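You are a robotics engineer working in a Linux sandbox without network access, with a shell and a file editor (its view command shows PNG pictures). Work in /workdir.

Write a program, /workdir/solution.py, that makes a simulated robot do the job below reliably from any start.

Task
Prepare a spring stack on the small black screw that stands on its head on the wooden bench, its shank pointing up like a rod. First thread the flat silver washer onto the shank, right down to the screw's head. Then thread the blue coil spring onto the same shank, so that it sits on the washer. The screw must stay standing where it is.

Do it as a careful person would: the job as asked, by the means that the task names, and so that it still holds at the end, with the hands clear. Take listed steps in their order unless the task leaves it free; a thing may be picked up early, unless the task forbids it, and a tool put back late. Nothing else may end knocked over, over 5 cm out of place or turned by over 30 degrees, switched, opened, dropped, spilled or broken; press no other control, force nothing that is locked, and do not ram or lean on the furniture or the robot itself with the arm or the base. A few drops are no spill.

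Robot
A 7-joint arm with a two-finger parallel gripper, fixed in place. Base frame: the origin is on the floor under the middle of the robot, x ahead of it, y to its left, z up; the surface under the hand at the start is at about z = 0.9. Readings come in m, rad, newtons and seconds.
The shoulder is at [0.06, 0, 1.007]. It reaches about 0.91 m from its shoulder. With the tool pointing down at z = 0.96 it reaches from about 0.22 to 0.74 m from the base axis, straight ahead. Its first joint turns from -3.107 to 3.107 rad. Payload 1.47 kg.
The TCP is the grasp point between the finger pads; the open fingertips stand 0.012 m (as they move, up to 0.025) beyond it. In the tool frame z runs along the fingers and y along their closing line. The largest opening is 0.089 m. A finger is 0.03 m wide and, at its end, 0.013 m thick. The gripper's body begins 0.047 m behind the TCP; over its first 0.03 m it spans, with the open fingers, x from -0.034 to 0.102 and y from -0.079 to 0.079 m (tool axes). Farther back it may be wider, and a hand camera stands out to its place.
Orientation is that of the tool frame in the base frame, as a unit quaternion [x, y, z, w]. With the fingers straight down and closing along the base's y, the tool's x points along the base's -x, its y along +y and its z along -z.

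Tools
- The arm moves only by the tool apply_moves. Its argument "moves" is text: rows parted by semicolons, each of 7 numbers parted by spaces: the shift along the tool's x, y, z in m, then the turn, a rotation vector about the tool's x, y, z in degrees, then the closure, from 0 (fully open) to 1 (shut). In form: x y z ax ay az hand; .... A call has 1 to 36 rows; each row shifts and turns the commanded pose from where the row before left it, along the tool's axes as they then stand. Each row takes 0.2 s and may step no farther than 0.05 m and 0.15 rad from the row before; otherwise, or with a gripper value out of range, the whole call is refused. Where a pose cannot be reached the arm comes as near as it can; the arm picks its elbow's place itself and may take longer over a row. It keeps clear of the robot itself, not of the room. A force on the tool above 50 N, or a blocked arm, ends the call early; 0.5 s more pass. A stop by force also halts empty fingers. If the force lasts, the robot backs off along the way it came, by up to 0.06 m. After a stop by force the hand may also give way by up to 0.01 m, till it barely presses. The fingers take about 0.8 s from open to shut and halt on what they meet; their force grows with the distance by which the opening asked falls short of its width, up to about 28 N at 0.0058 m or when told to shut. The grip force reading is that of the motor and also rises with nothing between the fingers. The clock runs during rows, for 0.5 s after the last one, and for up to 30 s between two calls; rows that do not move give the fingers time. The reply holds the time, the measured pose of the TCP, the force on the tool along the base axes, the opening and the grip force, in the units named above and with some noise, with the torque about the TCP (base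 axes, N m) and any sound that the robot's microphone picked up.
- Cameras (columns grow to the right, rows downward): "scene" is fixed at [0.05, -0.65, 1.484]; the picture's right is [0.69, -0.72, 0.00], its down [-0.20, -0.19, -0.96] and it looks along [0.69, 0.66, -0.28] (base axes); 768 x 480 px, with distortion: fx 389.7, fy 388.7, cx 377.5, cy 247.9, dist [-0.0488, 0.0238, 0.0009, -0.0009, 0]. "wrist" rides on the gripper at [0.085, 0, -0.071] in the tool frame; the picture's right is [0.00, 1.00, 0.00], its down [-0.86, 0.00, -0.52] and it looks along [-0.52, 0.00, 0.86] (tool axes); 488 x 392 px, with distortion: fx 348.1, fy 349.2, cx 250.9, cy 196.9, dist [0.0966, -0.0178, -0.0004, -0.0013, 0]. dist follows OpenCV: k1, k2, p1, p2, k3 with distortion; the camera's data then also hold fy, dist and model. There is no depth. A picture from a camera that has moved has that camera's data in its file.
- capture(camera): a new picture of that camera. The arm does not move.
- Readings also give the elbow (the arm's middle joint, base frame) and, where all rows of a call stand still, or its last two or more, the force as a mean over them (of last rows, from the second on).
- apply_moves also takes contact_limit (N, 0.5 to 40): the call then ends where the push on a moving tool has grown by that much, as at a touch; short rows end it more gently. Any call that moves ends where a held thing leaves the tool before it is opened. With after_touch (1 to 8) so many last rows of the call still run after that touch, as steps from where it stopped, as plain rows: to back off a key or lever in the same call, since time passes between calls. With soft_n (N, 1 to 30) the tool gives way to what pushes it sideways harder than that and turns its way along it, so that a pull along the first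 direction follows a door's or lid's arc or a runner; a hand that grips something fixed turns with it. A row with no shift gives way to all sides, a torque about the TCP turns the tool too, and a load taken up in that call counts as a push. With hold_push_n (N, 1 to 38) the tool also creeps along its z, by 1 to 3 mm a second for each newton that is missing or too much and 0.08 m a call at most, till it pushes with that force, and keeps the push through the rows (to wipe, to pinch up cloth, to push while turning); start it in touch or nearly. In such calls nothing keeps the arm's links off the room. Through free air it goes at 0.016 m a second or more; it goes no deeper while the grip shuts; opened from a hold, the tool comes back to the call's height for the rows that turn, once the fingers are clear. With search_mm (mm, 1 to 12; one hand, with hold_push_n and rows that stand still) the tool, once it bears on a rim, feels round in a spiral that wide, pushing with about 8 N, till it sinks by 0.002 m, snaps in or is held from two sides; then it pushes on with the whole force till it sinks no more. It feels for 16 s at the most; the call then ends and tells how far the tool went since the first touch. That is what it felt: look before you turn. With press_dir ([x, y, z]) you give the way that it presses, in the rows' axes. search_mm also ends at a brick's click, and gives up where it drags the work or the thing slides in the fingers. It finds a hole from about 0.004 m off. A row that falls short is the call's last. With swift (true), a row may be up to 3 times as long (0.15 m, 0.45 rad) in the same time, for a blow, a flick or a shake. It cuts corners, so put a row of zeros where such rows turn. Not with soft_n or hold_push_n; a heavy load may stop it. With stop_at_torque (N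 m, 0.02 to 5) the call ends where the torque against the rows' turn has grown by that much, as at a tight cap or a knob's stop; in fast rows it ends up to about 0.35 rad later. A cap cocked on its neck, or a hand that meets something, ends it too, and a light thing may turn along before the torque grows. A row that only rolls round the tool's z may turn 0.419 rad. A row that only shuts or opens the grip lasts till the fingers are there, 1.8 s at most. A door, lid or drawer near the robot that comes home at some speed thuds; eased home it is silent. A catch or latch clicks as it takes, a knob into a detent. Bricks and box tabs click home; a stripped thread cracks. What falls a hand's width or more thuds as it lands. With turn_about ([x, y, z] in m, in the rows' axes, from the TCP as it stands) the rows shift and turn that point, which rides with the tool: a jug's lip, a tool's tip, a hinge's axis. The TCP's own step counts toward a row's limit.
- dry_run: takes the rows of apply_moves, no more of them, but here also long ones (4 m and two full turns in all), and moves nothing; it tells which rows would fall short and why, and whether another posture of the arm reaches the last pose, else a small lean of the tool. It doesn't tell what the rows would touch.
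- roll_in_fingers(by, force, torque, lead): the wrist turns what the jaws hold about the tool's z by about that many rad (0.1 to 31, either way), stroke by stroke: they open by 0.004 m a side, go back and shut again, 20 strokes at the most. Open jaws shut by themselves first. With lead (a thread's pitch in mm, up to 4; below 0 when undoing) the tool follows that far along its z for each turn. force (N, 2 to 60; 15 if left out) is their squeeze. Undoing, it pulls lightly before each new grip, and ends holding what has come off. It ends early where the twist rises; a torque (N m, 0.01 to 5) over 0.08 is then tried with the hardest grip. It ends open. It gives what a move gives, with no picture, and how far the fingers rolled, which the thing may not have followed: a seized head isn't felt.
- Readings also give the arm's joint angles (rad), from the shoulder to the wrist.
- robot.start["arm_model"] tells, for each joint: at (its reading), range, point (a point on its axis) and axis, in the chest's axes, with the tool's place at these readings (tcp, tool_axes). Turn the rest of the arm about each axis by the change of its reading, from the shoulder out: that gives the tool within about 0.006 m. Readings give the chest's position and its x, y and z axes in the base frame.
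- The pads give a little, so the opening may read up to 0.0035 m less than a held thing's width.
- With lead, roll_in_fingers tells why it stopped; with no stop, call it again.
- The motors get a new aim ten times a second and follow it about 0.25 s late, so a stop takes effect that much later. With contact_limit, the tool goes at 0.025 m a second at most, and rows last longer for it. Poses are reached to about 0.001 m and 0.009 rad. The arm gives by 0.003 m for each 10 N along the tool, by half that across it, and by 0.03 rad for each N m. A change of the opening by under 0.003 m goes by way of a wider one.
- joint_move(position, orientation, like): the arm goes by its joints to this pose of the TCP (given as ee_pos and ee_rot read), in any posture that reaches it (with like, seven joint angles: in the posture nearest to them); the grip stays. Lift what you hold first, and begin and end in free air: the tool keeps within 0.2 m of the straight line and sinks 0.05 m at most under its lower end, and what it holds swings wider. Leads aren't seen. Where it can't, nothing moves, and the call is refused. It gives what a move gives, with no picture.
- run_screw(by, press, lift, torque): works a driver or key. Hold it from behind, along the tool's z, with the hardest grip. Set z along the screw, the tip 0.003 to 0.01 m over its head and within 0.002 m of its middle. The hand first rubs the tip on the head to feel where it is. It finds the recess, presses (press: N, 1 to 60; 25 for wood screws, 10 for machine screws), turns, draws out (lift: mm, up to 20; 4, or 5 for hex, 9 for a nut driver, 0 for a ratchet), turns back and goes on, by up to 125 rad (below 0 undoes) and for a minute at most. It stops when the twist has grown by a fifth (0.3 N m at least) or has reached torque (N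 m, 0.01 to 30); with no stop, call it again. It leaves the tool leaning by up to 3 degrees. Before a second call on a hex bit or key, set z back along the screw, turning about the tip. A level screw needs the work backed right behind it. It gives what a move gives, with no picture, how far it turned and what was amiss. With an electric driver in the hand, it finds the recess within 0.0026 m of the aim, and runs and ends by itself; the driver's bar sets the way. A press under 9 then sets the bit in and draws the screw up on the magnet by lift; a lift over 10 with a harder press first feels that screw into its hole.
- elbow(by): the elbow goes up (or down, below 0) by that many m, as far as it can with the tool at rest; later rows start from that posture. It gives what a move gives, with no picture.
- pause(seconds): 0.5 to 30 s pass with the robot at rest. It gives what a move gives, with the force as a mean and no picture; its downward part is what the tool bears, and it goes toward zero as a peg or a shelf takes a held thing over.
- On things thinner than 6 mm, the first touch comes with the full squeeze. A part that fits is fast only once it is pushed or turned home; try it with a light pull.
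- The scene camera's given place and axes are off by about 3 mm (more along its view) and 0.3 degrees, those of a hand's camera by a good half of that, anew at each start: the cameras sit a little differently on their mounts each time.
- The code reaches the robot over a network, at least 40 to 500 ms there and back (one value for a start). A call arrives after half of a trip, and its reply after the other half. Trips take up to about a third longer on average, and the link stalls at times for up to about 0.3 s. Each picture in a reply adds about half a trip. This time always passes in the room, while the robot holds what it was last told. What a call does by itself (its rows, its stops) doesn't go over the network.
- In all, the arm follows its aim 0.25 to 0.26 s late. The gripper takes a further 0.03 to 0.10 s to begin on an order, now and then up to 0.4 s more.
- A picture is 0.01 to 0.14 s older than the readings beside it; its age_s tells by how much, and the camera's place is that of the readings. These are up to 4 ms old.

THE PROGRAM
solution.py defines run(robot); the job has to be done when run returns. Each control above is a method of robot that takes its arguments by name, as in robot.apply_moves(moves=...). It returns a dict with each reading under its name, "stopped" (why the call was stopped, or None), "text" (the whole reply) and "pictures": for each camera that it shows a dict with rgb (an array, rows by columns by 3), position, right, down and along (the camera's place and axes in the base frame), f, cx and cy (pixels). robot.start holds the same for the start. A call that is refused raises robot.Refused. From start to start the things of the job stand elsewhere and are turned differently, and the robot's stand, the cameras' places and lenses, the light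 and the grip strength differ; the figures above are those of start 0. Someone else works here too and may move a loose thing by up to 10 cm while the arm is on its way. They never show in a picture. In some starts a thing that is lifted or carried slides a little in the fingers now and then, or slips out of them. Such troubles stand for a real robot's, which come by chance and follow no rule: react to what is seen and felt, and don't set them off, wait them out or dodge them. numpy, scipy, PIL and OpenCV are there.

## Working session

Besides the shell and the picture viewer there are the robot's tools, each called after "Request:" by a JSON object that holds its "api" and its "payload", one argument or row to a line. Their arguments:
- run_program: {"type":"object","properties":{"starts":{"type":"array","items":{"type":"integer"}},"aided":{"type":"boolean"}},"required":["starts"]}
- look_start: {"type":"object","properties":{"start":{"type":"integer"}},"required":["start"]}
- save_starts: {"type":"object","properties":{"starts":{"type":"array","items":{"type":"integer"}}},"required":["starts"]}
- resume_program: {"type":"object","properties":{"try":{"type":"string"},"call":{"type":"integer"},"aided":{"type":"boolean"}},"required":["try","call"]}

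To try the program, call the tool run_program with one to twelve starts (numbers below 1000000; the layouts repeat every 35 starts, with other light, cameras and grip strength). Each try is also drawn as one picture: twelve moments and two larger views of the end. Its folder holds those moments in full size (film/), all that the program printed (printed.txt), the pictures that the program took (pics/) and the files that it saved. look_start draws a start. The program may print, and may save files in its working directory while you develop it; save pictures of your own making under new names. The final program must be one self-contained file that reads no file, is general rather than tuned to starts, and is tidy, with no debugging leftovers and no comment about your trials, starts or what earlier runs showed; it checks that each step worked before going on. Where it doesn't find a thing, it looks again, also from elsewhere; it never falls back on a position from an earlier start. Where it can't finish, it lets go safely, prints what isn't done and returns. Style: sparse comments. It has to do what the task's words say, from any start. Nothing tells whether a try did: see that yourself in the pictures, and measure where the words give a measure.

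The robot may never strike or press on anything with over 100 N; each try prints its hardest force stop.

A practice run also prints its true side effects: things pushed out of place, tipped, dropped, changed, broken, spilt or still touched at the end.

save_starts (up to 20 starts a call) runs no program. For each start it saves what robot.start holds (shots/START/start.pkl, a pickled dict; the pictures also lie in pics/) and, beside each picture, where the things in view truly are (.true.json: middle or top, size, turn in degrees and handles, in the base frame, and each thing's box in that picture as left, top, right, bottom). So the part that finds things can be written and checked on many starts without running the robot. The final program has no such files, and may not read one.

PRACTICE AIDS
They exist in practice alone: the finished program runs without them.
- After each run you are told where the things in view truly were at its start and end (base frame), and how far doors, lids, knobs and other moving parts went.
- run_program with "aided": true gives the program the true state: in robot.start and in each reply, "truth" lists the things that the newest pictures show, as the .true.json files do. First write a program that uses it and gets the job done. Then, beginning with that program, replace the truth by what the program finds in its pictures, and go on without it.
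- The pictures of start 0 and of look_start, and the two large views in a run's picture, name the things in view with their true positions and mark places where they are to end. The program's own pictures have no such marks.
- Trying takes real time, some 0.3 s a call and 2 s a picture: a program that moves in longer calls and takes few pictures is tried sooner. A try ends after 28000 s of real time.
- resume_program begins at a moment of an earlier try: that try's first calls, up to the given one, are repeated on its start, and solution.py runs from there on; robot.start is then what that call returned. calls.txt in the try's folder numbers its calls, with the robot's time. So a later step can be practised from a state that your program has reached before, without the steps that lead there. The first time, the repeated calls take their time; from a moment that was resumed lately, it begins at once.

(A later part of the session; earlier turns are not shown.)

```bash
cd /workdir && ls && cat src/a_vision.py
```

```text
base.py
build.py
dev.py
exp.py
fit0.py
lg.py
mont.py
pics
runs
shots
solution.py
src
start0
summ.py
t1.py
t2.py
t3.py
t4.py
t5.py
tdet.py
v
"""Thread a washer and then a coil spring onto a screw that stands on its head."""
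from collections import namedtuple

import cv2
import numpy as np
from scipy import ndimage
from scipy.optimize import least_squares
from scipy.spatial.transform import Rotation

BENCH = 0.9
UP = np.array([0.0, 0.0, 1.0])
OPEN = 0.089
TIP = 0.025          # fingertips beyond the TCP when the hand is nearly shut
HEAD_TOP = 0.0095
SHANK_TOP = 0.0295

# Outlines are coaxial cylinders (radius, bottom, top), measured from the part's foot.
Part = namedtuple('Part', 'name cylinders hole radius height')
SCREW = Part('screw', ((0.0079, 0.0008, HEAD_TOP), (0.005, HEAD_TOP, SHANK_TOP)), 0, 0.008, SHANK_TOP)
SHANK = Part('screw', ((0.005, 0.012, SHANK_TOP),), 0, 0.012, SHANK_TOP)
WASHER = Part('washer', ((0.012, 0.0025, 0.0025),), 0.0062, 0.012, 0.0025)
SPRING = Part('spring', ((0.0119, 0.0012, 0.0368),), 0, 0.0125, 0.038)

Fit = namedtuple('Fit', 'foot axis quality')


def unit(v):
    return v / np.linalg.norm(v, axis=-1, keepdims=True)


def turn(vector):
    return cv2.Rodrigues(np.asarray(vector, float))[0]


def heading(angle):
    return np.array([np.cos(angle), np.sin(angle), 0.0])


def on_bench(xy, height=0.0):
    return np.array([xy[0], xy[1], BENCH + height])


def apart(a, b):
    return float(np.hypot(a[0] - b[0], a[1] - b[1]))


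def ring(radius, z, count):
    a = np.arange(count) * 2 * np.pi / count
    return np.c_[radius * np.cos(a), radius * np.sin(a), np.full(count, z)]


def basis(axis):
    side = unit(np.cross(axis, np.eye(3)[np.argmin(np.abs(axis))]))
    return np.c_[side, np.cross(axis, side), axis]


def miss(eye, rays, cylinders):
    """By how much rays pass outside cylinders that stand on the origin (below 0: inside)."""
    slope = rays[..., :2] / rays[..., 2:]
    gaps = []
    for radius, bottom, top in cylinders:
        q = eye[..., :2] + (bottom - eye[..., 2:]) * slope
        t = np.clip(-(q * slope).sum(-1) / ((slope * slope).sum(-1) + 1e-12), 0, top - bottom)
        gaps.append(np.linalg.norm(q + t[..., None] * slope, axis=-1) - radius)
    return np.min(gaps, axis=0)


def sample(image, uv):
    return ndimage.map_coordinates(image, [uv[..., 1], uv[..., 0]], order=1, mode='nearest')


def resample(polygon, count):
    closed = np.r_[polygon, polygon[:1]]
    length = np.r_[0, np.cumsum(np.linalg.norm(np.diff(closed, axis=0), axis=1))]
    at = np.linspace(0, length[-1], count, endpoint=False)
    return np.c_[np.interp(at, length, closed[:, 0]), np.interp(at, length, closed[:, 1])]


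def small_holes(mask):
    labels, _ = ndimage.label(~mask)
    return ~mask & (np.bincount(labels.ravel()) < 0.03 * mask.size)[labels] & ndimage.binary_fill_holes(mask)


class View:
    """A wrist picture with its camera and its colour cues, taken relative to the wood."""

    def __init__(self, picture, tcp, tool, width):
        self.tcp, self.tool = tcp, tool
        self.eye = np.array(picture['position'], float)
        self.axes = Rotation.from_matrix(np.c_[picture['right'], picture['down'], picture['along']]).as_matrix()
        self.focal = np.array([picture['f'], picture.get('fy', picture['f'])])
        self.centre = np.array([picture['cx'], picture['cy']])
        self.dist = np.array(picture.get('dist', np.zeros(5)), float)

        rgb = cv2.GaussianBlur(np.asarray(picture['rgb'], np.float32), (0, 0), 0.6)
        self.size = np.array(rgb.shape[1::-1])
        red, green, blue = rgb.transpose(2, 0, 1)
        level = rgb.max(axis=2)
        tint = np.log((blue + 12) / (red + 12))
        leaf = np.log((green + 12) / (red + 12))
        wood = (level > 0.75 * np.percentile(level, 90)) & (tint < -0.08) & (tint > -0.9) & (leaf > -0.45)
        if wood.sum() < 500:
            wood = level >= np.median(level)
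        self.level = level / max(np.median(level[wood]), 1.0)
        self.tint = tint - np.median(tint[wood])
        self.leaf = leaf - np.median(leaf[wood])
        self.blue = np.maximum(np.clip((self.tint - 0.55) / 0.4, 0, 1), small_holes(self.tint > 0.75))
        self.dark = np.clip(np.log(0.8 / (self.level + 0.01)) / 1.1, 0, 1) * (1 - self.blue)
        self.clear = self.beside_fingers(width)
        self.clutter = self.things()

    def distort(self, n):
        k1, k2, p1, p2, k3 = self.dist
        x, y = n[..., 0], n[..., 1]
        r2 = x * x + y * y
        gain = 1 + r2 * (k1 + r2 * (k2 + r2 * k3))
        return np.stack([x * gain + 2 * p1 * x * y + p2 * (r2 + 2 * x * x),
                         y * gain + p1 * (r2 + 2 * y * y) + 2 * p2 * x * y], axis=-1)

    def project(self, points):
        c = (points - self.eye) @ self.axes
        n = np.clip(c[..., :2] / np.maximum(c[..., 2:], 1e-3), -1.2, 1.2)
        return self.distort(n) * self.focal + self.centre

    def camera_rays(self, uv):
        seen = (uv - self.centre) / self.focal
        n = seen.copy()
        for _ in range(8):
            n += seen - self.distort(n)
        return np.concatenate([n, np.ones_like(n[..., :1])], axis=-1)

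    def at_height(self, uv, z):
        rays = self.camera_rays(uv) @ self.axes.T
        return self.eye + rays * (z - self.eye[2]) / np.minimum(rays[..., 2:], -1e-3)

    def scale(self, point):
        return self.focal[0] / max((point - self.eye) @ self.axes[:, 2], 0.02)

    def inside(self, uv):
        return ((uv > 2) & (uv < self.size - 3)).all(axis=-1)

    def shows(self, uv):
        return self.inside(uv) & (sample(self.clear, uv) > 0.5)

    def beside_fingers(self, width):
        clear = np.ones(self.level.shape, np.float32)
        tip = TIP - 0.013 * (width / OPEN) ** 3
        for side in (-1, 1):
            corners = [(x, side * (width / 2 + y), tip + z) for x in (-0.016, 0.017)
                       for y, z in ((-0.001, 0.001), (0.008, 0.001), (-0.001, -0.07), (0.027, -0.07))]
            uv = self.project(self.tcp + np.array(corners) @ self.tool.T)
            cv2.fillConvexPoly(clear, cv2.convexHull(uv.astype(np.int32)), 0)
        return clear

    def cue(self, part):
        """An image in which the part stands out by about 1 from the wood."""
        if part.name == 'screw':
            return -self.level / 0.6
        if part.name == 'spring':
            return np.minimum(self.tint, 1.1)
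        return self.tint / 0.28

    def things(self):
        """Mask of whatever is plainly not bench: strong colours and small dark things."""
        dark = (self.level < 0.33) & (self.clear > 0.5)
        labels, _ = ndimage.label(dark)
        small = np.bincount(labels.ravel()) < 0.03 * dark.size
        coloured = (self.tint > 0.7) | (self.leaf > 0.4) | (self.leaf < -0.45)
        mask = cv2.morphologyEx((coloured | (dark & small[labels])).astype(np.uint8),
                                cv2.MORPH_CLOSE, np.ones((7, 7), np.uint8))
        return ndimage.binary_dilation(ndimage.binary_fill_holes(mask), iterations=2)


def outline(view, part, foot, axis):
    """Points on the part's outline in the picture, their outward normals, and which are on its hole."""
    frame = basis(axis)
    rims = [(c, 1) for c in part.cylinders]
    if part.hole:
        rims.append(((part.hole, part.height, part.height), -1))
    found = []
    for (radius, bottom, top), sign in rims:
        corners = view.project(foot + np.r_[ring(radius, bottom, 48), ring(radius, top, 48)] @ frame.T)
        hull = cv2.convexHull(corners.astype(np.float32))[:, 0].astype(float)
        uv = resample(hull, int(np.clip(cv2.arcLength(hull.astype(np.float32), True) / 1.5, 16, 200)))
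        tangent = np.roll(uv, -1, axis=0) - np.roll(uv, 1, axis=0)
        normal = unit(np.c_[tangent[:, 1], -tangent[:, 0]] + 1e-9)
        normal *= np.sign(((uv - uv.mean(axis=0)) * normal).sum())
        rays = view.camera_rays(uv + 1.5 * normal) @ view.axes.T @ frame
        keep = (sign < 0) | (miss((view.eye - foot) @ frame, rays, part.cylinders) > 0.6 / view.scale(foot))
        found.append((uv[keep], sign * normal[keep], np.full(keep.sum(), sign < 0)))
    return [np.concatenate(column) for column in zip(*found)]


def find_edges(view, part, uv, normal, reach):
    """The strongest step of the part's cue along each normal, and whether it is a sound one."""
    t = np.arange(-reach - 3, reach + 3.01, 0.25)
    line = uv[:, None] + t[None, :, None] * normal[:, None]
    slope = -4 * ndimage.gaussian_filter1d(sample(view.cue(part), line), 2.5, axis=1, order=1)
    best = (slope * (1 - 0.3 * (t / reach) ** 2))[:, 12:-12].argmax(axis=1) + 12
    row = np.arange(len(uv))
    for _ in range(3):
        best += np.sign(slope[row, best + 1] - slope[row, best - 1]).astype(int) * (
            np.maximum(slope[row, best + 1], slope[row, best - 1]) > slope[row, best])
    a, b, c = (slope[row, best + k] for k in (-1, 0, 1))
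    shift = t[best] + 0.125 * np.clip((a - c) / np.minimum(a - 2 * b + c, -1e-9), -1, 1)
    edge = uv + shift[:, None] * normal
    sound = (b > 0.09) & view.inside(edge)
    if part.name == 'washer':
        sound &= np.minimum(sample(view.level, edge + 2 * normal), sample(view.level, edge - 2 * normal)) > 0.3
    if part.name == 'spring':
        sound &= sample(view.tint, edge - 2 * normal) > 0.6
    return edge, sound


def edge_errors(view, part, foot, axis, rays, in_hole):
    frame = basis(axis)
    gaps = miss((view.eye - foot) @ frame, rays @ view.axes.T @ frame, part.cylinders)
    return np.where(in_hole, part.hole - part.radius - gaps, gaps) * view.scale(foot)


def fit_outline(view, part, place, spread, reach, select=None):
    """Fit the part's outline to the edges in a view.

    place(x) gives its foot and axis for the unknowns x, which start at 0 and have the given spread.
    """
    spread = np.r_[spread, 0.3]          # the last unknown is the swelling of the outline by blur
    x = np.zeros(len(spread))
    tolerance = 1.3 if part is SPRING else 0.8
    for share in (1, 0.5, 0, 0):
        foot, axis = place(x * spread)
        uv, normal, in_hole = outline(view, part, foot, axis)
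        keep = select(uv, normal) if select else np.ones(len(uv), bool)
        edge, sound = find_edges(view, part, uv[keep], normal[keep], max(2.0, share * reach * view.scale(foot)))
        if sound.sum() < 12:
            return Fit(foot, axis, 0.0)
        rays, in_hole = view.camera_rays(edge[sound]), in_hole[keep][sound]

        def errors(x):
            return edge_errors(view, part, *place(x * spread), rays, in_hole) - x[-1] * spread[-1]

        x = least_squares(lambda x: np.r_[errors(x), 0.4 * x], x, loss='cauchy',
                          f_scale=tolerance * (0.6 + 1.5 * share), max_nfev=20).x
    return Fit(*place(x * spread), np.sum(np.abs(errors(x)) < tolerance) / keep.sum())


def fit_standing(view, part, foot, reach, select=None):
    return fit_outline(view, part, lambda x: (foot + np.r_[x[:2], 0], UP), [0.01, 0.01], reach, select)


def score_solid(view, part, feet):
    image = view.dark if part.name == 'screw' else view.blue
    heights = [(r, z) for r, bottom, top in part.cylinders for z in np.linspace(bottom, top, 3)]
    inner = view.project(feet[:, None] + np.vstack([ring(r - 0.002, z, 5) for r, z in heights]))
    around = np.vstack([ring(r + 0.0035, z, 12) for r, z in heights])
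    eye = (view.eye - feet)[:, None]
    outside = miss(eye, around - eye, part.cylinders) > 0.002
    outer = view.project(feet[:, None] + around)
    within = (sample(image, inner) * view.shows(inner)).mean(axis=1)
    without = np.where(view.shows(outer), sample(image, outer), 0.7)
    return within - (without * outside).sum(axis=1) / np.maximum(outside.sum(axis=1), 1)


def score_ring(view, part, feet):
    uv = [view.project(feet[:, None] + ring(r, part.height, 12)) for r in (0.003, 0.009, 0.0152)]
    hole, face, around = (sample(view.cue(part), points) for points in uv)
    level = sample(view.level, uv[1])
    step = np.clip(np.minimum(face - hole, face - around), -0.5, 0.8)
    plain = (face.max(axis=1) < 2.6) & (level.min(axis=1) > 0.35) & view.shows(uv[1]).all(axis=1)
    return (step.mean(axis=1) / 0.8 - 0.5 * face.std(axis=1)) * plain


def detect(view, part):
    """Fits at the places in reach where the part seems to rest on the bench."""
    stride = int(np.clip(0.0016 * view.focal[0] / (view.eye[2] - BENCH), 1, 4))
    uv = np.mgrid[0:view.size[0]:stride, 0:view.size[1]:stride].reshape(2, -1).T
    column, row = uv.T
    window = int(0.06 * view.focal[0] / (view.eye[2] - BENCH)) | 1
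    if part.name == 'washer':
        cue = np.clip(view.cue(part), -1, 2)
        local = cv2.blur(cue, (window // 3 | 1,) * 2) - cv2.blur(cue, (window,) * 2)
        likely = (local > 0.1) & (view.blue < 0.5) & (view.level > 0.3)
    else:
        image = view.dark if part.name == 'screw' else view.blue
        likely = (image > 0.6) & (cv2.blur(image, (window, window)) < 0.65)
    uv = uv[likely[row, column] & (view.clear[row, column] > 0.5)].astype(float)
    feet = view.at_height(uv, BENCH + (part.height if part.hole else part.height / 2))
    feet[:, 2] = BENCH
    feet = feet[np.hypot(feet[:, 0], feet[:, 1]) < 0.9]
    if not len(feet):
        return []
    scores = (score_ring if part.hole else score_solid)(view, part, feet)
    found = []
    for _ in range(3):
        best = scores.argmax()
        if scores[best] < (0.2 if part.hole else 0.45):
            break
        fit = fit_standing(view, part, feet[best], 0.003)
        if fit.quality > 0.6 and all(apart(fit.foot, other.foot) > 0.02 for other in found):
            found.append(fit)
        scores[np.linalg.norm(feet - feet[best], axis=1) < 0.02] = -1
    return found


def detect_lying(view):
    """Fits of blue patches that are a spring on its side; their foot is the spot under its middle."""
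    mask = cv2.morphologyEx((view.tint > 0.6).astype(np.uint8), cv2.MORPH_CLOSE, np.ones((5, 5), np.uint8))
    found = []
    for contour in cv2.findContours(mask, cv2.RETR_EXTERNAL, cv2.CHAIN_APPROX_NONE)[0]:
        hull = cv2.convexHull(contour)[:, 0].astype(float)
        middle = view.at_height(hull.mean(axis=0), BENCH + SPRING.radius)
        area = cv2.contourArea(cv2.convexHull(contour)) / view.scale(middle) ** 2
        if not 0.0005 < area < 0.002 or not view.shows(hull).all():
            continue
        rays = view.camera_rays(resample(hull, 60))

        def errors(x, lying):
            axis = heading(x[2]) if lying else UP
            centre = on_bench(middle + 0.01 * np.r_[x[:2], 0], SPRING.radius if lying else SPRING.height / 2)
            return edge_errors(view, SPRING, centre - axis * SPRING.height / 2, axis, rays, False) / view.scale(middle) / 0.001

        standing = least_squares(errors, [0, 0, 0], args=(False,), max_nfev=15)
        best = min((least_squares(errors, [0, 0, angle], args=(True,), max_nfev=15) for angle in (0, 1, 2)),
                   key=lambda result: result.cost)
        if best.cost < 0.7 * standing.cost:
            quality = np.mean(np.abs(best.fun) < 1.5)
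            found.append(Fit(on_bench(middle + 0.01 * np.r_[best.x[:2], 0]), heading(best.x[2]), quality))
    return [fit for fit in found if fit.quality > 0.6]


def fit_held_washer(view, grip):
    """Where the held washer sits, in the tool's frame. It can slide and tilt, but its depth there is known."""
    def place(x):
        return view.tcp + view.tool @ (grip.foot + x[:3] + [slide, 0, 0]), view.tool @ turn([0, x[3], 0]) @ grip.axis

    fits = []
    for slide in (0, -0.005, 0.005):
        fits.append(fit_outline(view, WASHER, place, [0.004, 0.002, 0.003, 0.15], 0.003))
        if fits[-1].quality > 0.6:
            break
    fit = max(fits, key=lambda fit: fit.quality)
    eye, foot = (np.array([view.eye, fit.foot]) - view.tcp) @ view.tool
    return Fit(eye + (foot - eye) * (grip.foot[2] - eye[2]) / (foot[2] - eye[2]), fit.axis @ view.tool, fit.quality)


def has_shifted(before, after, grip):
    """Whether the held spring's coils stand elsewhere in one picture than in the other."""
    images = []
    for view in (before, after):
        shade = np.log(view.level + 0.05)
        images.append(np.clip(shade - cv2.GaussianBlur(shade, (0, 0), 3), -0.3, 0.3))
    for height in (0.009, 0.022):
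        middle = before.project(before.tcp + before.tool @ (grip.foot + height * grip.axis + [0.006, 0, 0]))
        column, row = np.rint(middle).astype(int)
        patches = [image[row - r:row + r, column - r:column + r] for image, r in zip(images, (20, 24))]
        match = cv2.matchTemplate(patches[1], patches[0], cv2.TM_CCOEFF_NORMED)
        offset = np.array(np.unravel_index(match.argmax(), match.shape)) - 4
        trace('match', height, match.max(), offset / 1000)
        if match.max() < 0.45 or np.abs(offset).max() > 2:
            return True
    return False
```

```bash
cd /workdir && cat src/b_arm.py && cat src/c_job.py
```

```text
SHOULDER = np.array([0.06, 0.0, 1.007])
SLACK = 0.004


def frame(yaw, lean=0.0):
    """Tool axes with the fingers down; a lean tips them away from the camera's side."""
    return turn([0, 0, yaw]) @ turn([0, -lean, 0]) @ np.diag([-1.0, 1.0, -1.0])


def azimuth(point):
    return np.arctan2(point[1] - SHOULDER[1], point[0] - SHOULDER[0])


def twist(point, yaw):
    """The hand's yaw relative to the arm, between -2 pi and 0, where the wrist's stops lie."""
    return -((azimuth(point) - yaw) % (2 * np.pi))


def rotation_between(a, b):
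    return Rotation.from_matrix(a.T @ b).as_rotvec()


class Arm:
    """Moves the tool to poses of the base frame, keeping track of the pose that it is aiming at."""

    def __init__(self, robot):
        self.robot = robot
        model = robot.start['arm_model']
        joints = np.array(model['point'])
        self.span = np.linalg.norm(joints[3] - joints[1]) + np.linalg.norm(joints[5] - joints[3])
        hand = np.array(model['tool_axes']) @ (model['tcp'] - joints[5])
        self.hand_length, self.hand_offset = hand[2], np.hypot(hand[0], hand[1])
        self.read(robot.start)
        self.aim, self.aim_tool = self.tcp, self.tool
        self.yaw, self.lean, self.opening = 0.0, 0.0, OPEN

    def read(self, reply):
        self.tcp = np.array(reply['ee_pos'], float)
        self.tool = Rotation.from_quat(reply['ee_rot']).as_matrix()
        self.width, self.squeeze = reply['width'], reply['grasp_force']

    def slack(self, position, yaw, lean=0.0):
        """How far the arm is from full stretch in a pose."""
        x, y, z = (position - SHOULDER) @ frame(yaw, lean)
        return self.span - np.hypot(np.hypot(x, y) - self.hand_offset, z - self.hand_length)

    def within_reach(self, position, yaw, lean=0.0):
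        """The position, drawn toward the base as far as it has to be."""
        position = np.array(position, float)
        while self.slack(position, yaw, lean) < SLACK and apart(position, SHOULDER) > 0.3:
            position -= 0.001 * heading(azimuth(position))
        return position

    def jump(self, position, yaw):
        """Go to a pose by the joints, so that the elbow ends up on top."""
        posture = [azimuth(position), -0.1, 0, 1.4, 0, 1.5, -twist(position, yaw) - np.pi]
        orientation = Rotation.from_matrix(frame(yaw)).as_quat()
        self.read(self.robot.joint_move(position=list(position), orientation=list(orientation), like=posture))
        self.aim, self.aim_tool, self.yaw, self.lean = self.tcp, self.tool, yaw, 0.0

    def row(self, shift=(0, 0, 0), rotation=(0, 0, 0)):
        closure = np.clip(1 - self.opening / OPEN, 0, 1)
        return ' '.join('%.5f' % v for v in (*shift, *np.degrees(rotation), closure))

    def send(self, rows, **options):
        """Run rows, then let the readings correct the aim. True if nothing stopped them."""
        for first in range(0, len(rows), 36):
            reply = self.robot.apply_moves(moves='; '.join(rows[first:first + 36]), **options)
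            if reply['stopped']:
                break
        self.read(reply)
        offset, rotation = self.tcp - self.aim, rotation_between(self.aim_tool, self.tool)
        lost = np.linalg.norm(offset[:2]) > 0.003 or np.linalg.norm(rotation) > 0.03
        gain = 1.0 if lost else 0.25
        self.aim = self.aim + offset * [gain, gain, 1.0 if reply['stopped'] or abs(offset[2]) > 0.002 else gain]
        self.aim_tool = self.aim_tool @ turn(gain * rotation)
        if lost:
            self.yaw = np.arctan2(-self.tool[0, 1], self.tool[1, 1])
            self.lean = np.arctan2(self.tool[:, 2] @ heading(self.yaw), -self.tool[2, 2])
        return not reply['stopped']

    def path(self, start, goal, yaw, lean, step):
        """Poses along a straight line, turning the wrist the way round that keeps it off its stops."""
        first = np.array([*start, twist(start, self.yaw), self.lean])
        last = np.array([*goal, twist(goal, yaw), lean])
        swing = np.abs(last - first)[3:].sum() + 1.3 * abs(azimuth(goal) - azimuth(start))
        count = int(max(np.linalg.norm(goal - start) / step, swing / 0.11)) + 1
        return [(pose[:3], azimuth(pose) + pose[3], pose[4]) for pose in np.linspace(first, last, count + 1)[1:]]

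    def move(self, position, yaw=None, lean=None, step=0.04, **options):
        rows = []
        for point, self.yaw, self.lean in self.path(self.aim, np.array(position), self.yaw if yaw is None else yaw,
                                                    self.lean if lean is None else lean, step):
            tool = frame(self.yaw, self.lean)
            rows.append(self.row((point - self.aim) @ self.aim_tool, rotation_between(self.aim_tool, tool)))
            self.aim, self.aim_tool = point, tool
        return self.send(rows, **options)

    def lower(self, z, step=0.001):
        """Go straight down to a height. False if a touch came first."""
        return self.move([self.aim[0], self.aim[1], z], step=step, contact_limit=2)

    def rise(self, z, step=0.02):
        """Go up to a height, straight at first and then inward if the reach demands it."""
        for level in (min(z, self.aim[2] + 0.05), z):
            if level > self.aim[2] + 0.002:
                goal = self.within_reach([self.aim[0], self.aim[1], level], self.yaw, self.lean)
                if not self.move(goal, step=step):
                    return False
        return True

    def grip(self, opening, steps=1, rest=2, **options):
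        rows = []
        for self.opening in np.linspace(self.opening, opening, steps + 1)[1:]:
            rows.append(self.row())
        return self.send(rows + [self.row()] * rest, **options)
TRAVEL = BENCH + 0.14
SPREAD = 0.038       # opening around a part
ASIDE = 0.045        # distance from the screw at which a held part is lined up
GRASPS = {WASHER: TIP, SPRING: 0.034}
SQUEEZES = {WASHER: 0.021, SPRING: 0.017}      # a hard squeeze pops the washer out of the fingertips
SEATS = {WASHER: HEAD_TOP, SPRING: HEAD_TOP + WASHER.height}


class Unfinished(Exception):
    pass


def hand_points(opening, margin):
    """Points on the outside of the fingers and under the gripper's body, in the tool's frame."""
    points = []
    for z in np.arange(TIP + margin / 2, -0.047, -0.009):
        outer = opening / 2 + 0.013 + 0.4 * max(TIP - z, 0) + margin
        half = 0.015 + margin
        edge = [(x, outer) for x in np.linspace(-half, half, 6)]
        edge += [(x, y) for x in (-half, 0, half) for y in np.linspace(opening / 2, outer, 3, endpoint=False)]
        points += [(x, side * y, z) for x, y in edge for side in (-1, 1)]
    points += [(x, y, -0.047 + margin / 3) for x in np.linspace(-0.034 - margin, 0.102 + margin, 10)
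               for y in np.linspace(-0.079 - margin, 0.079 + margin, 11)]
    return np.array(points)


class Job:
    def __init__(self, robot):
        self.robot = robot
        self.arm = Arm(robot)
        self.views = []
        self.hints = {SCREW: [], WASHER: [], SPRING: []}
        self.screw = None
        self.stacked = []
        self.held = None
        self.grip = None

    def look(self, search=True):
        """Take a wrist picture, and note where loose parts seem to be."""
        picture = self.robot.capture(camera='wrist')['pictures']['wrist']
        view = View(picture, self.arm.tcp, self.arm.tool, self.arm.width)
        self.views.append(view)
        for part, hints in self.hints.items():
            if search and part not in self.stacked and not (part is SCREW and self.stacked):
                fits = detect(view, part)
                older = [hint for hint in hints if all(apart(hint.foot, fit.foot) > 0.02 for fit in fits)]
                hints[:] = sorted(fits + older, key=lambda fit: -fit.quality)
        return view

    def clutter(self, points, ignoring):
        """For each point: 0 if some picture looks through it to bare bench, 1 if taken, little if unseen."""
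        flat = np.maximum(points.reshape(-1, 3), [-9, -9, BENCH + 0.002])
        cost = np.full(len(flat), 0.01)
        for view in self.views[:6] + self.views[6:][-14:]:
            doubtful = np.flatnonzero(cost)
            uv = view.project(flat[doubtful])
            shown = view.shows(uv)
            column, row = np.rint(uv[shown]).astype(int).T
            cost[doubtful[shown]] = view.clutter[row, column]
        for part, hints in self.hints.items():
            for hint in hints:
                if hint.quality > 0.75 and apart(hint.foot, ignoring) > 0.015:
                    near = np.linalg.norm(flat[:, :2] - hint.foot[:2], axis=1) < 0.014
                    cost[near & (flat[:, 2] < BENCH + part.height + 0.002)] = 1
        return cost.reshape(points.shape[:-1])

    def stance(self, foot, stops, liked, leans=(0.0,), shifts=(0.0,)):
        """The yaw, lean and shift along its heading with which the hand has most room at a spot and can see it.

        stops lists the TCP's places there as (distance along the heading, height); liked is the best yaw.
        """
        arm = self.arm
        options = [(azimuth(foot) + angle, lean, shift) for angle in np.linspace(-0.55, 0.55 - 2 * np.pi, 33)
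                   for lean in leans for shift in shifts]
        places = np.array([[on_bench(foot, height) + (along + shift) * heading(yaw) for along, height in stops]
                           for yaw, _, shift in options])
        usable = [k for k, (yaw, lean, _) in enumerate(options)
                  if all(arm.slack(place + 0.01 * UP, yaw, lean) > SLACK for place in places[k])]
        if not usable:
            return None
        options, places = [options[k] for k in usable], places[usable]
        yaws, leans, shifts = np.transpose(options)
        tools = np.array([frame(yaw, lean) for yaw, lean, _ in options])
        cost = 0.08 * np.abs(twist(foot, yaws) - twist(foot, liked)) + 2 * leans + 30 * np.abs(shifts)
        sight = np.array([(0.085 * t, y, TIP - 0.12 * t) for t in np.linspace(0.25, 0.8, 12) for y in (-0.01, 0, 0.01)])
        for points, weight in ((hand_points(SPREAD, 0.002), 3), (hand_points(SPREAD, 0.008), 0.8),
                               (hand_points(SPREAD, 0.018), 0.2), (sight, 0.7)):
            spread = places[:, :, None] + np.einsum('kij,nj->kni', tools, points)[:, None]
            count = self.clutter(spread, foot).sum(axis=(1, 2))
            cost += weight * (np.minimum(count, 2) / 2 + count / 40)
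        trace('stance', cost.min(), twist(foot, options[cost.argmin()][0]), twist(foot, liked), *options[cost.argmin()][1:])
        return options[cost.argmin()]

    def fly(self, position, yaw, lean=0.0, opening=SPREAD):
        """Take the empty hand to a pose, passing over everything on the bench."""
        arm = self.arm
        position = arm.within_reach(position, yaw, lean)
        if apart(arm.aim, position) > 0.02 or abs(twist(position, yaw) - twist(arm.aim, arm.yaw)) > 0.1:
            arm.rise(TRAVEL)
            arm.opening = opening
            arm.move(arm.within_reach([*position[:2], max(position[2], TRAVEL)], yaw, lean), yaw, lean)
        if np.linalg.norm(arm.aim - position) > 0.002 or arm.opening != opening:
            arm.opening = opening
            arm.move(position, yaw, lean, step=0.02)

    def vantages(self, last):
        """Poses from which to search: first about a part's last place, then over the whole bench."""
        if last is not None:
            for angle in (-0.6, -2.7):
                yield on_bench(last, 0.22), azimuth(last) + angle
        for radius, bearings, angle in ((0.47, (0.15, 0.6), -0.6), (0.33, (0.3,), -0.6), (0.47, (1.0, -0.3), -0.9),
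                                        (0.55, (-0.1, 0.35, 0.8), -2.4), (0.3, (1.0, 0.0), -1.6)):
            for bearing in bearings:
                yield on_bench(SHOULDER + radius * heading(bearing), 0.32), bearing + angle

    def survey(self):
        poses = list(self.vantages(None))[:3]
        self.arm.jump(*poses[0])
        for pose in poses:
            self.fly(*pose, opening=OPEN)
            self.look()

    def locate(self, part, last=None):
        """The part's foot on the bench, confirmed from close by."""
        vantages = self.vantages(last)
        hints = self.hints[part]
        for _ in range(30):
            if not hints:
                pose = next(vantages, None)
                if pose is None:
                    break
                self.fly(*pose, opening=OPEN)
                self.look()
                continue
            spot = hints.pop(0).foot
            yaw, _, _ = self.stance(spot, [(0, 0.05)], self.arm.yaw) or (azimuth(spot) - 0.6, 0, 0)
            self.fly(on_bench(spot, TRAVEL - BENCH), yaw, opening=OPEN)
            self.look()
            for hint in hints:
                if apart(hint.foot, spot) < 0.02 and hint.quality > 0.7:
                    return hint.foot
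            hints[:] = [hint for hint in hints if apart(hint.foot, spot) > 0.02]
        raise Unfinished('the %s was not found' % part.name)

    def holding(self):
        return 0.0215 < self.arm.width < 0.027 and self.arm.squeeze > 2.5

    def threading_stance(self, part, liked, leans):
        return self.stance(self.screw, [(0, SEATS[part] + GRASPS[part]), (ASIDE, SHANK_TOP + GRASPS[part])], liked, leans)

    def pick(self, part, foot):
        """Grasp a part that rests on the bench. False if it has gone or the grasp failed."""
        arm = self.arm
        height = GRASPS[part]
        away = foot - self.screw
        plan = self.threading_stance(part, np.arctan2(away[1], away[0]), (0.0,))
        liked = azimuth(foot) + twist(self.screw, plan[0]) if plan else arm.yaw
        if part is WASHER:
            stance = self.stance(foot, [(0, height)], liked, shifts=(0, -0.007, 0.007))
        else:
            stance = self.stance(foot, [(0, height)], liked, leans=(0, 0.12, 0.24))
        if stance is None:
            raise Unfinished('the %s is out of reach' % part.name)
        yaw, lean, shift = stance
        shift = shift * heading(yaw)
        self.fly(on_bench(foot, TIP + part.height + 0.03) + shift, yaw, lean)
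        for gap in (0.01, None):
            fit = fit_standing([self.look(gap is not None)], part, foot, 0.006)
            trace('pick', part.name, fit.foot, fit.quality)
            if fit.quality < 0.5 or apart(fit.foot, foot) > 0.01:
                return False
            foot = fit.foot
            if gap:
                arm.move(arm.within_reach(on_bench(foot, TIP + part.height + gap) + shift, yaw, lean), step=0.01)
        if part is WASHER:
            # It is thin, so the fingertips have to bear on the bench while they close.
            arm.opening = 0.034
            arm.move(on_bench(foot, height + 0.003) + shift, step=0.003, contact_limit=2)
            if arm.lower(BENCH + height - 0.006, 0.0007) or arm.tcp[2] > BENCH + height + 0.004:
                return False
            arm.grip(arm.opening, rest=4, hold_push_n=14)
            for _ in range(3):
                if arm.grip(SQUEEZES[part], 5, hold_push_n=14):
                    break
        else:
            if not arm.move(on_bench(foot, height), step=0.004, contact_limit=2):
                return False
            arm.grip(SQUEEZES[part], 6)
        trace('grasp', arm.tcp, arm.width)
        if not self.holding():
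            return False
        self.held, self.hints[part] = part, []
        self.grip = Fit((foot - arm.tcp) @ arm.tool, UP @ frame(arm.yaw, arm.lean), 1.0, None)
        return True

    def check_grip(self, view):
        fit = fit_held(view, self.held, self.grip)
        eye = (view.eye - view.tcp) @ view.tool
        foot = eye + (fit.foot - eye) * (self.grip.foot[2] - eye[2]) / (fit.foot[2] - eye[2])
        trace('held', fit.foot, foot, np.arctan2(fit.axis[0], -fit.axis[2]), fit.quality)
        if fit.quality > 0.4:
            self.grip = Fit(foot, self.grip.axis, fit.quality, None)

    def hand_for(self, point, yaw=None):
        """The TCP that puts the held part's foot at a point."""
        return point - frame(self.arm.yaw if yaw is None else yaw, self.arm.lean) @ self.grip.foot

    def carry(self, point, yaw):
        """Bring the held part's foot to a point, no higher above the bench than the way there needs."""
        arm = self.arm
        origin = arm.aim
        body = np.r_[hand_points(0.025, 0.008), self.grip.foot + ring(0.018, 0.004, 12)]
        goal = self.hand_for(point, yaw)
        for clearance in (0.012, 0.04, 0.075, 0.1):
            level = self.hand_for(on_bench(point, clearance))[2]
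            start, end = (arm.within_reach([*p[:2], level], y, arm.lean) for p, y in ((origin, arm.yaw), (goal, yaw)))
            swept = np.array([p + body @ frame(y, lean).T for p, y, lean in arm.path(start, end, yaw, arm.lean, 0.008)])
            swept = swept[np.linalg.norm(swept[..., :2] - origin[:2], axis=-1) > 0.022]
            if (self.clutter(swept, origin) > 0.5).sum() < 3:
                break
        trace('carry', clearance)
        return arm.rise(level, 0.01) and arm.move(end, yaw, step=0.016) and arm.move(goal, step=0.01)

    def fit_screw(self, view):
        """Fit as much of the screw as the stacked washer and the held part leave in sight."""
        frame_held = view.tool @ basis(self.grip.axis)
        eye = (view.eye - view.tcp - view.tool @ self.grip.foot) @ frame_held
        base, top = view.project(np.array([self.screw, self.screw + SHANK_TOP * UP]))

        def in_sight(view, uv, normal, in_hole):
            keep = miss(eye, view.camera_rays(uv) @ view.axes.T @ frame_held, self.held.cylinders) > 0.003
            return keep & (normal @ unit(top - base) > -0.3) if self.stacked else keep
        return fit_standing([view], SHANK if self.stacked else SCREW, self.screw, 0.005, in_sight)

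    def thread(self, part):
        """Lower the held part over the shank to its seat and let go. False if it didn't get there."""
        arm = self.arm
        seat = SEATS[part]
        stance = self.threading_stance(part, azimuth(self.screw) + twist(arm.aim, arm.yaw), (arm.lean,))
        if stance is None:
            raise Unfinished('the screw is out of reach')
        yaw = stance[0]
        if not self.carry(on_bench(self.screw, SHANK_TOP + 0.008) + ASIDE * heading(yaw), yaw):
            return False
        for attempt in range(5):
            view = self.look(False)
            self.check_grip(view)
            fit = self.fit_screw(view)
            trace('screw', fit.foot, fit.quality)
            if fit.quality > 0.6:
                self.screw = fit.foot
            elif attempt == 0:
                return False
            if attempt == 0:
                if not arm.move(self.hand_for(on_bench(self.screw, SHANK_TOP + 0.008)), step=0.012):
                    return False
                continue
            arm.move(self.hand_for(on_bench(self.screw, SHANK_TOP + 0.003)), step=0.003)
            trace('off', arm.tcp + arm.tool @ self.grip.foot - self.screw)
            if self.holding():
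                arm.lower(self.hand_for(on_bench(self.screw, seat - 0.004))[2], 0.0008)
            depth = (arm.tcp + arm.tool @ self.grip.foot)[2] - BENCH
            trace('seat', arm.tcp + arm.tool @ self.grip.foot - self.screw)
            if not self.holding():
                return False
            if depth < seat + 0.008:
                self.release()
                return True
            arm.move(self.hand_for(on_bench(self.screw, SHANK_TOP + 0.008)), step=0.004)
        return False

    def release(self):
        self.arm.grip(SPREAD, 6)
        self.held = None
        self.arm.rise(self.arm.aim[2] + 0.05, 0.008)

    def is_seated(self, part):
        view = self.look(False)
        fit = fit_standing([view], part, self.screw + SEATS[part] * UP, 0.005)
        trace('seated', part.name, fit.foot - self.screw, fit.quality)
        return fit.quality > 0.4 and apart(fit.foot, self.screw) < 0.005

    def stack(self, part):
        arm = self.arm
        last = None
        for _ in range(8):
            last = self.locate(part, last)
            if self.pick(part, last):
                self.thread(part)
                last = arm.tcp
            if self.held and self.holding():
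                raise Unfinished('still holding')
            if self.held or apart(arm.tcp, self.screw) > 0.02:
                self.release()
            if apart(arm.tcp, self.screw) < 0.02 and self.is_seated(part):
                self.stacked.append(part)
                return
            trace('retry', part.name)
            self.hints[part] = [hint for hint in self.hints[part] if apart(hint.foot, last) > 0.02]
        raise Unfinished('the %s is not on the screw' % part.name)

    def work(self):
        self.survey()
        self.screw = self.locate(SCREW)
        self.stack(WASHER)
        self.stack(SPRING)


def run(robot):
    job = Job(robot)
    try:
        job.work()
        print('The washer and the spring are on the screw.')
    except (Unfinished, robot.Refused) as reason:
        print('Not done:', reason)
    job.arm.rise(TRAVEL + 0.04)
```

```bash
cd /workdir && cat src/z_dev.py build.py exp.py summ.py lg.py t4.py t5.py; ls runs; ls src
```

```text
import pickle as _pk
_T = []
def _fmt(v):
    if isinstance(v, np.ndarray): return str(np.round(v * 1e3, 1).tolist())
    if isinstance(v, (float, np.floating)): return '%.4f' % v
    return str(v)
def trace(*a):
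    _T.append(' '.join(_fmt(v) for v in a))
class _Spy:
    def __init__(s, r): s.r = r; s.start = r.start; s.Refused = r.Refused; s.log = []; s.last = r.start; s.n = 0; s.pics = 0; s.moves = []
    def __getattr__(s, name):
        def f(**kw):
            rep = getattr(s.r, name)(**kw); s.n += 1
            if name == 'capture':
                s.log.append((len(_T), rep, s.last)); trace('  pic', len(s.log) - 1, 'call', s.n, 't', s.last['clock'], np.array(s.last['ee_pos']),
                    *[(t['name'][:6], t['centre'], t['tilt']) for t in rep.get('truth', []) if t['name'] in ('washer', 'cap screw', 'die spring') and len(s.log) > 3])
            else:
                s.last = {k: v for k, v in rep.items() if k != 'pictures'}; s.moves.append((name, kw, s.last))
                if rep['stopped']: trace('  STOP call', s.n, rep['stopped'][:90], np.array(rep['ee_pos']), rep['force'], rep['width'])
            return rep
        return f
_run = run
def run(robot):
    spy = _Spy(robot)
    try:
        _run(spy)
    finally:
        open('trace.txt', 'w').write('\n'.join(_T) + '\n')
        _pk.dump(spy.log, open('log.pkl', 'wb')); _pk.dump(spy.moves, open('moves.pkl', 'wb'))
        print('t', spy.last['clock'], 'retries', sum(t.startswith('retry') for t in _T))
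import sys,re
parts=[open(f'src/{n}.py').read().rstrip('\n') for n in ('a_vision','b_arm','c_job')]
s='\n\n\n'.join(parts)+'\n'
if 'final' in sys.argv:
    s=''.join(l for l in s.splitlines(True) if not l.strip().startswith('trace('))
else:
    s+='\n\n'+open('src/z_dev.py').read()
open('solution.py','w').write(s)
import sys
parts=[open(f'src/{n}.py').read().rstrip('\n') for n in ('a_vision','b_arm','c_job')]
open('solution.py','w').write('\n\n\n'.join(parts)+'\n\n\n'+open(sys.argv[1]).read()+'\n\n'+open('src/z_dev.py').read())
import sys,glob,re
pat=sys.argv[2] if len(sys.argv)>2 else 'left the|retry|seat|carry|grasp'
for d in sorted(glob.glob(f'runs/{sys.argv[1]}*'),key=lambda d:int(d.split('start')[1].split('_')[0])):
    print('==',d,open(d+'/printed.txt').read().strip().replace('\n',' | ')[-200:])
    try:
        for l in open(d+'/trace.txt'):
            if re.search(pat,l): print('  ',re.sub(r"; the commanded.*?\[",' [',l.strip()).replace("'",'').replace(', ',' ')[:200])
    except FileNotFoundError: pass
import sys,pickle,glob,time,json
sys.path.insert(0,'/workdir')
from solution import *
from dev import zoom,mont
np.set_printoptions(precision=2,suppress=True,linewidth=200)
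def log(run): return pickle.load(open(glob.glob(f'/workdir/runs/{run}/log.pkl')[0],'rb'))
def view(e): return View(e[1]['pictures']['wrist'],np.array(e[2]['ee_pos']),Rotation.from_quat(e[2]['ee_rot']).as_matrix(),e[2]['width'])
def rgb(e): return e[1]['pictures']['wrist']['rgb']
def sheet(run,idx,cols=4,scale=0.8,out='v/a.png'):
    L=log(run);mont([rgb(L[i])[:,:,::-1].copy() for i in idx],out,cols,scale,idx)
from lg import *
import solution as S
for d in sorted(glob.glob('runs/011_*')):
    L=log(d[5:]);o=d[5:]+' '
    for l in open(d+'/trace.txt'):
        if l.startswith('S '):
            w=l.replace('[','').replace(']','').replace(',','').split();v=np.array(list(map(float,w[3:])));i=int(w[2])
            if w[1]=='ref': ref=view(L[i]);g=Fit(np.array([0,0,.034]),-UP,1);r=v;o+='\n  '
            elif v[-1]>0.02:
                S._T.clear();c=has_shifted(ref,view(L[i]),g);ch=np.abs(v[:4]-r[:4]).max()>1.6
                o+=(' !!' if c!=ch else ' ')+('S' if ch else '')+'('+' '.join(t.split(' ',2)[2].replace('.0','').replace(', ',',')[1:4]+t.split(' ',3)[3].replace('.0','').replace(', ',',') for t in S._T)+')'
    print(o)
from lg import *
t0=time.time();n=0
for d in sorted(glob.glob('runs/011_*')+['runs/008_start4']+glob.glob('runs/006_*')):
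    T=None;o=''
    for i,e in enumerate(log(d[5:])):
        for t in e[1]['truth']:
            if t['name']=='die spring':T=t
        if T is None or (0.02<e[2]['width']<0.03): continue
        v=view(e);c=np.array(T['centre']);ly=T['tilt']>80;n+=1
        vis=v.shows(v.project(c+ring(.022,0,8))).all()
        F=detect_lying(v)
        if ly and vis and not F:o+=f' miss{i}'
        for f in F:
            o+=' %s%d(q%.2f e%.1f a%.0f/%.0f)'%('' if ly else 'FALSE',i,f.quality,apart(f.foot,c)*1e3,np.degrees(np.arctan2(f.axis[1],f.axis[0]))%180,(T['yaw']+90)%180)
        if ly: o+=''.join(' UP%d(%.2f)'%(i,f.quality) for f in detect(v,SPRING))
    if o:print(d,o)
print(n,(time.time()-t0)/n)
003_start0
004_start0
005_start0
006_start14
006_start16
006_start17
006_start20
006_start23
006_start28
006_start3
006_start30
006_start32
006_start4
006_start7
006_start9
007_start0
007_start1
008_start1
008_start10
008_start2
008_start4
008_start5
008_start6
008_start7
008_start8
009_start0
009_start6
009_start7
010_start0
010_start5
010_start7
011_start10
011_start11
011_start12
011_start13
011_start15
011_start18
011_start19
011_start2
011_start21
011_start4
a_vision.py
a_vision_v0.bak
b_arm.py
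c_job.py
x1.py
x2.py
z_dev.py
```

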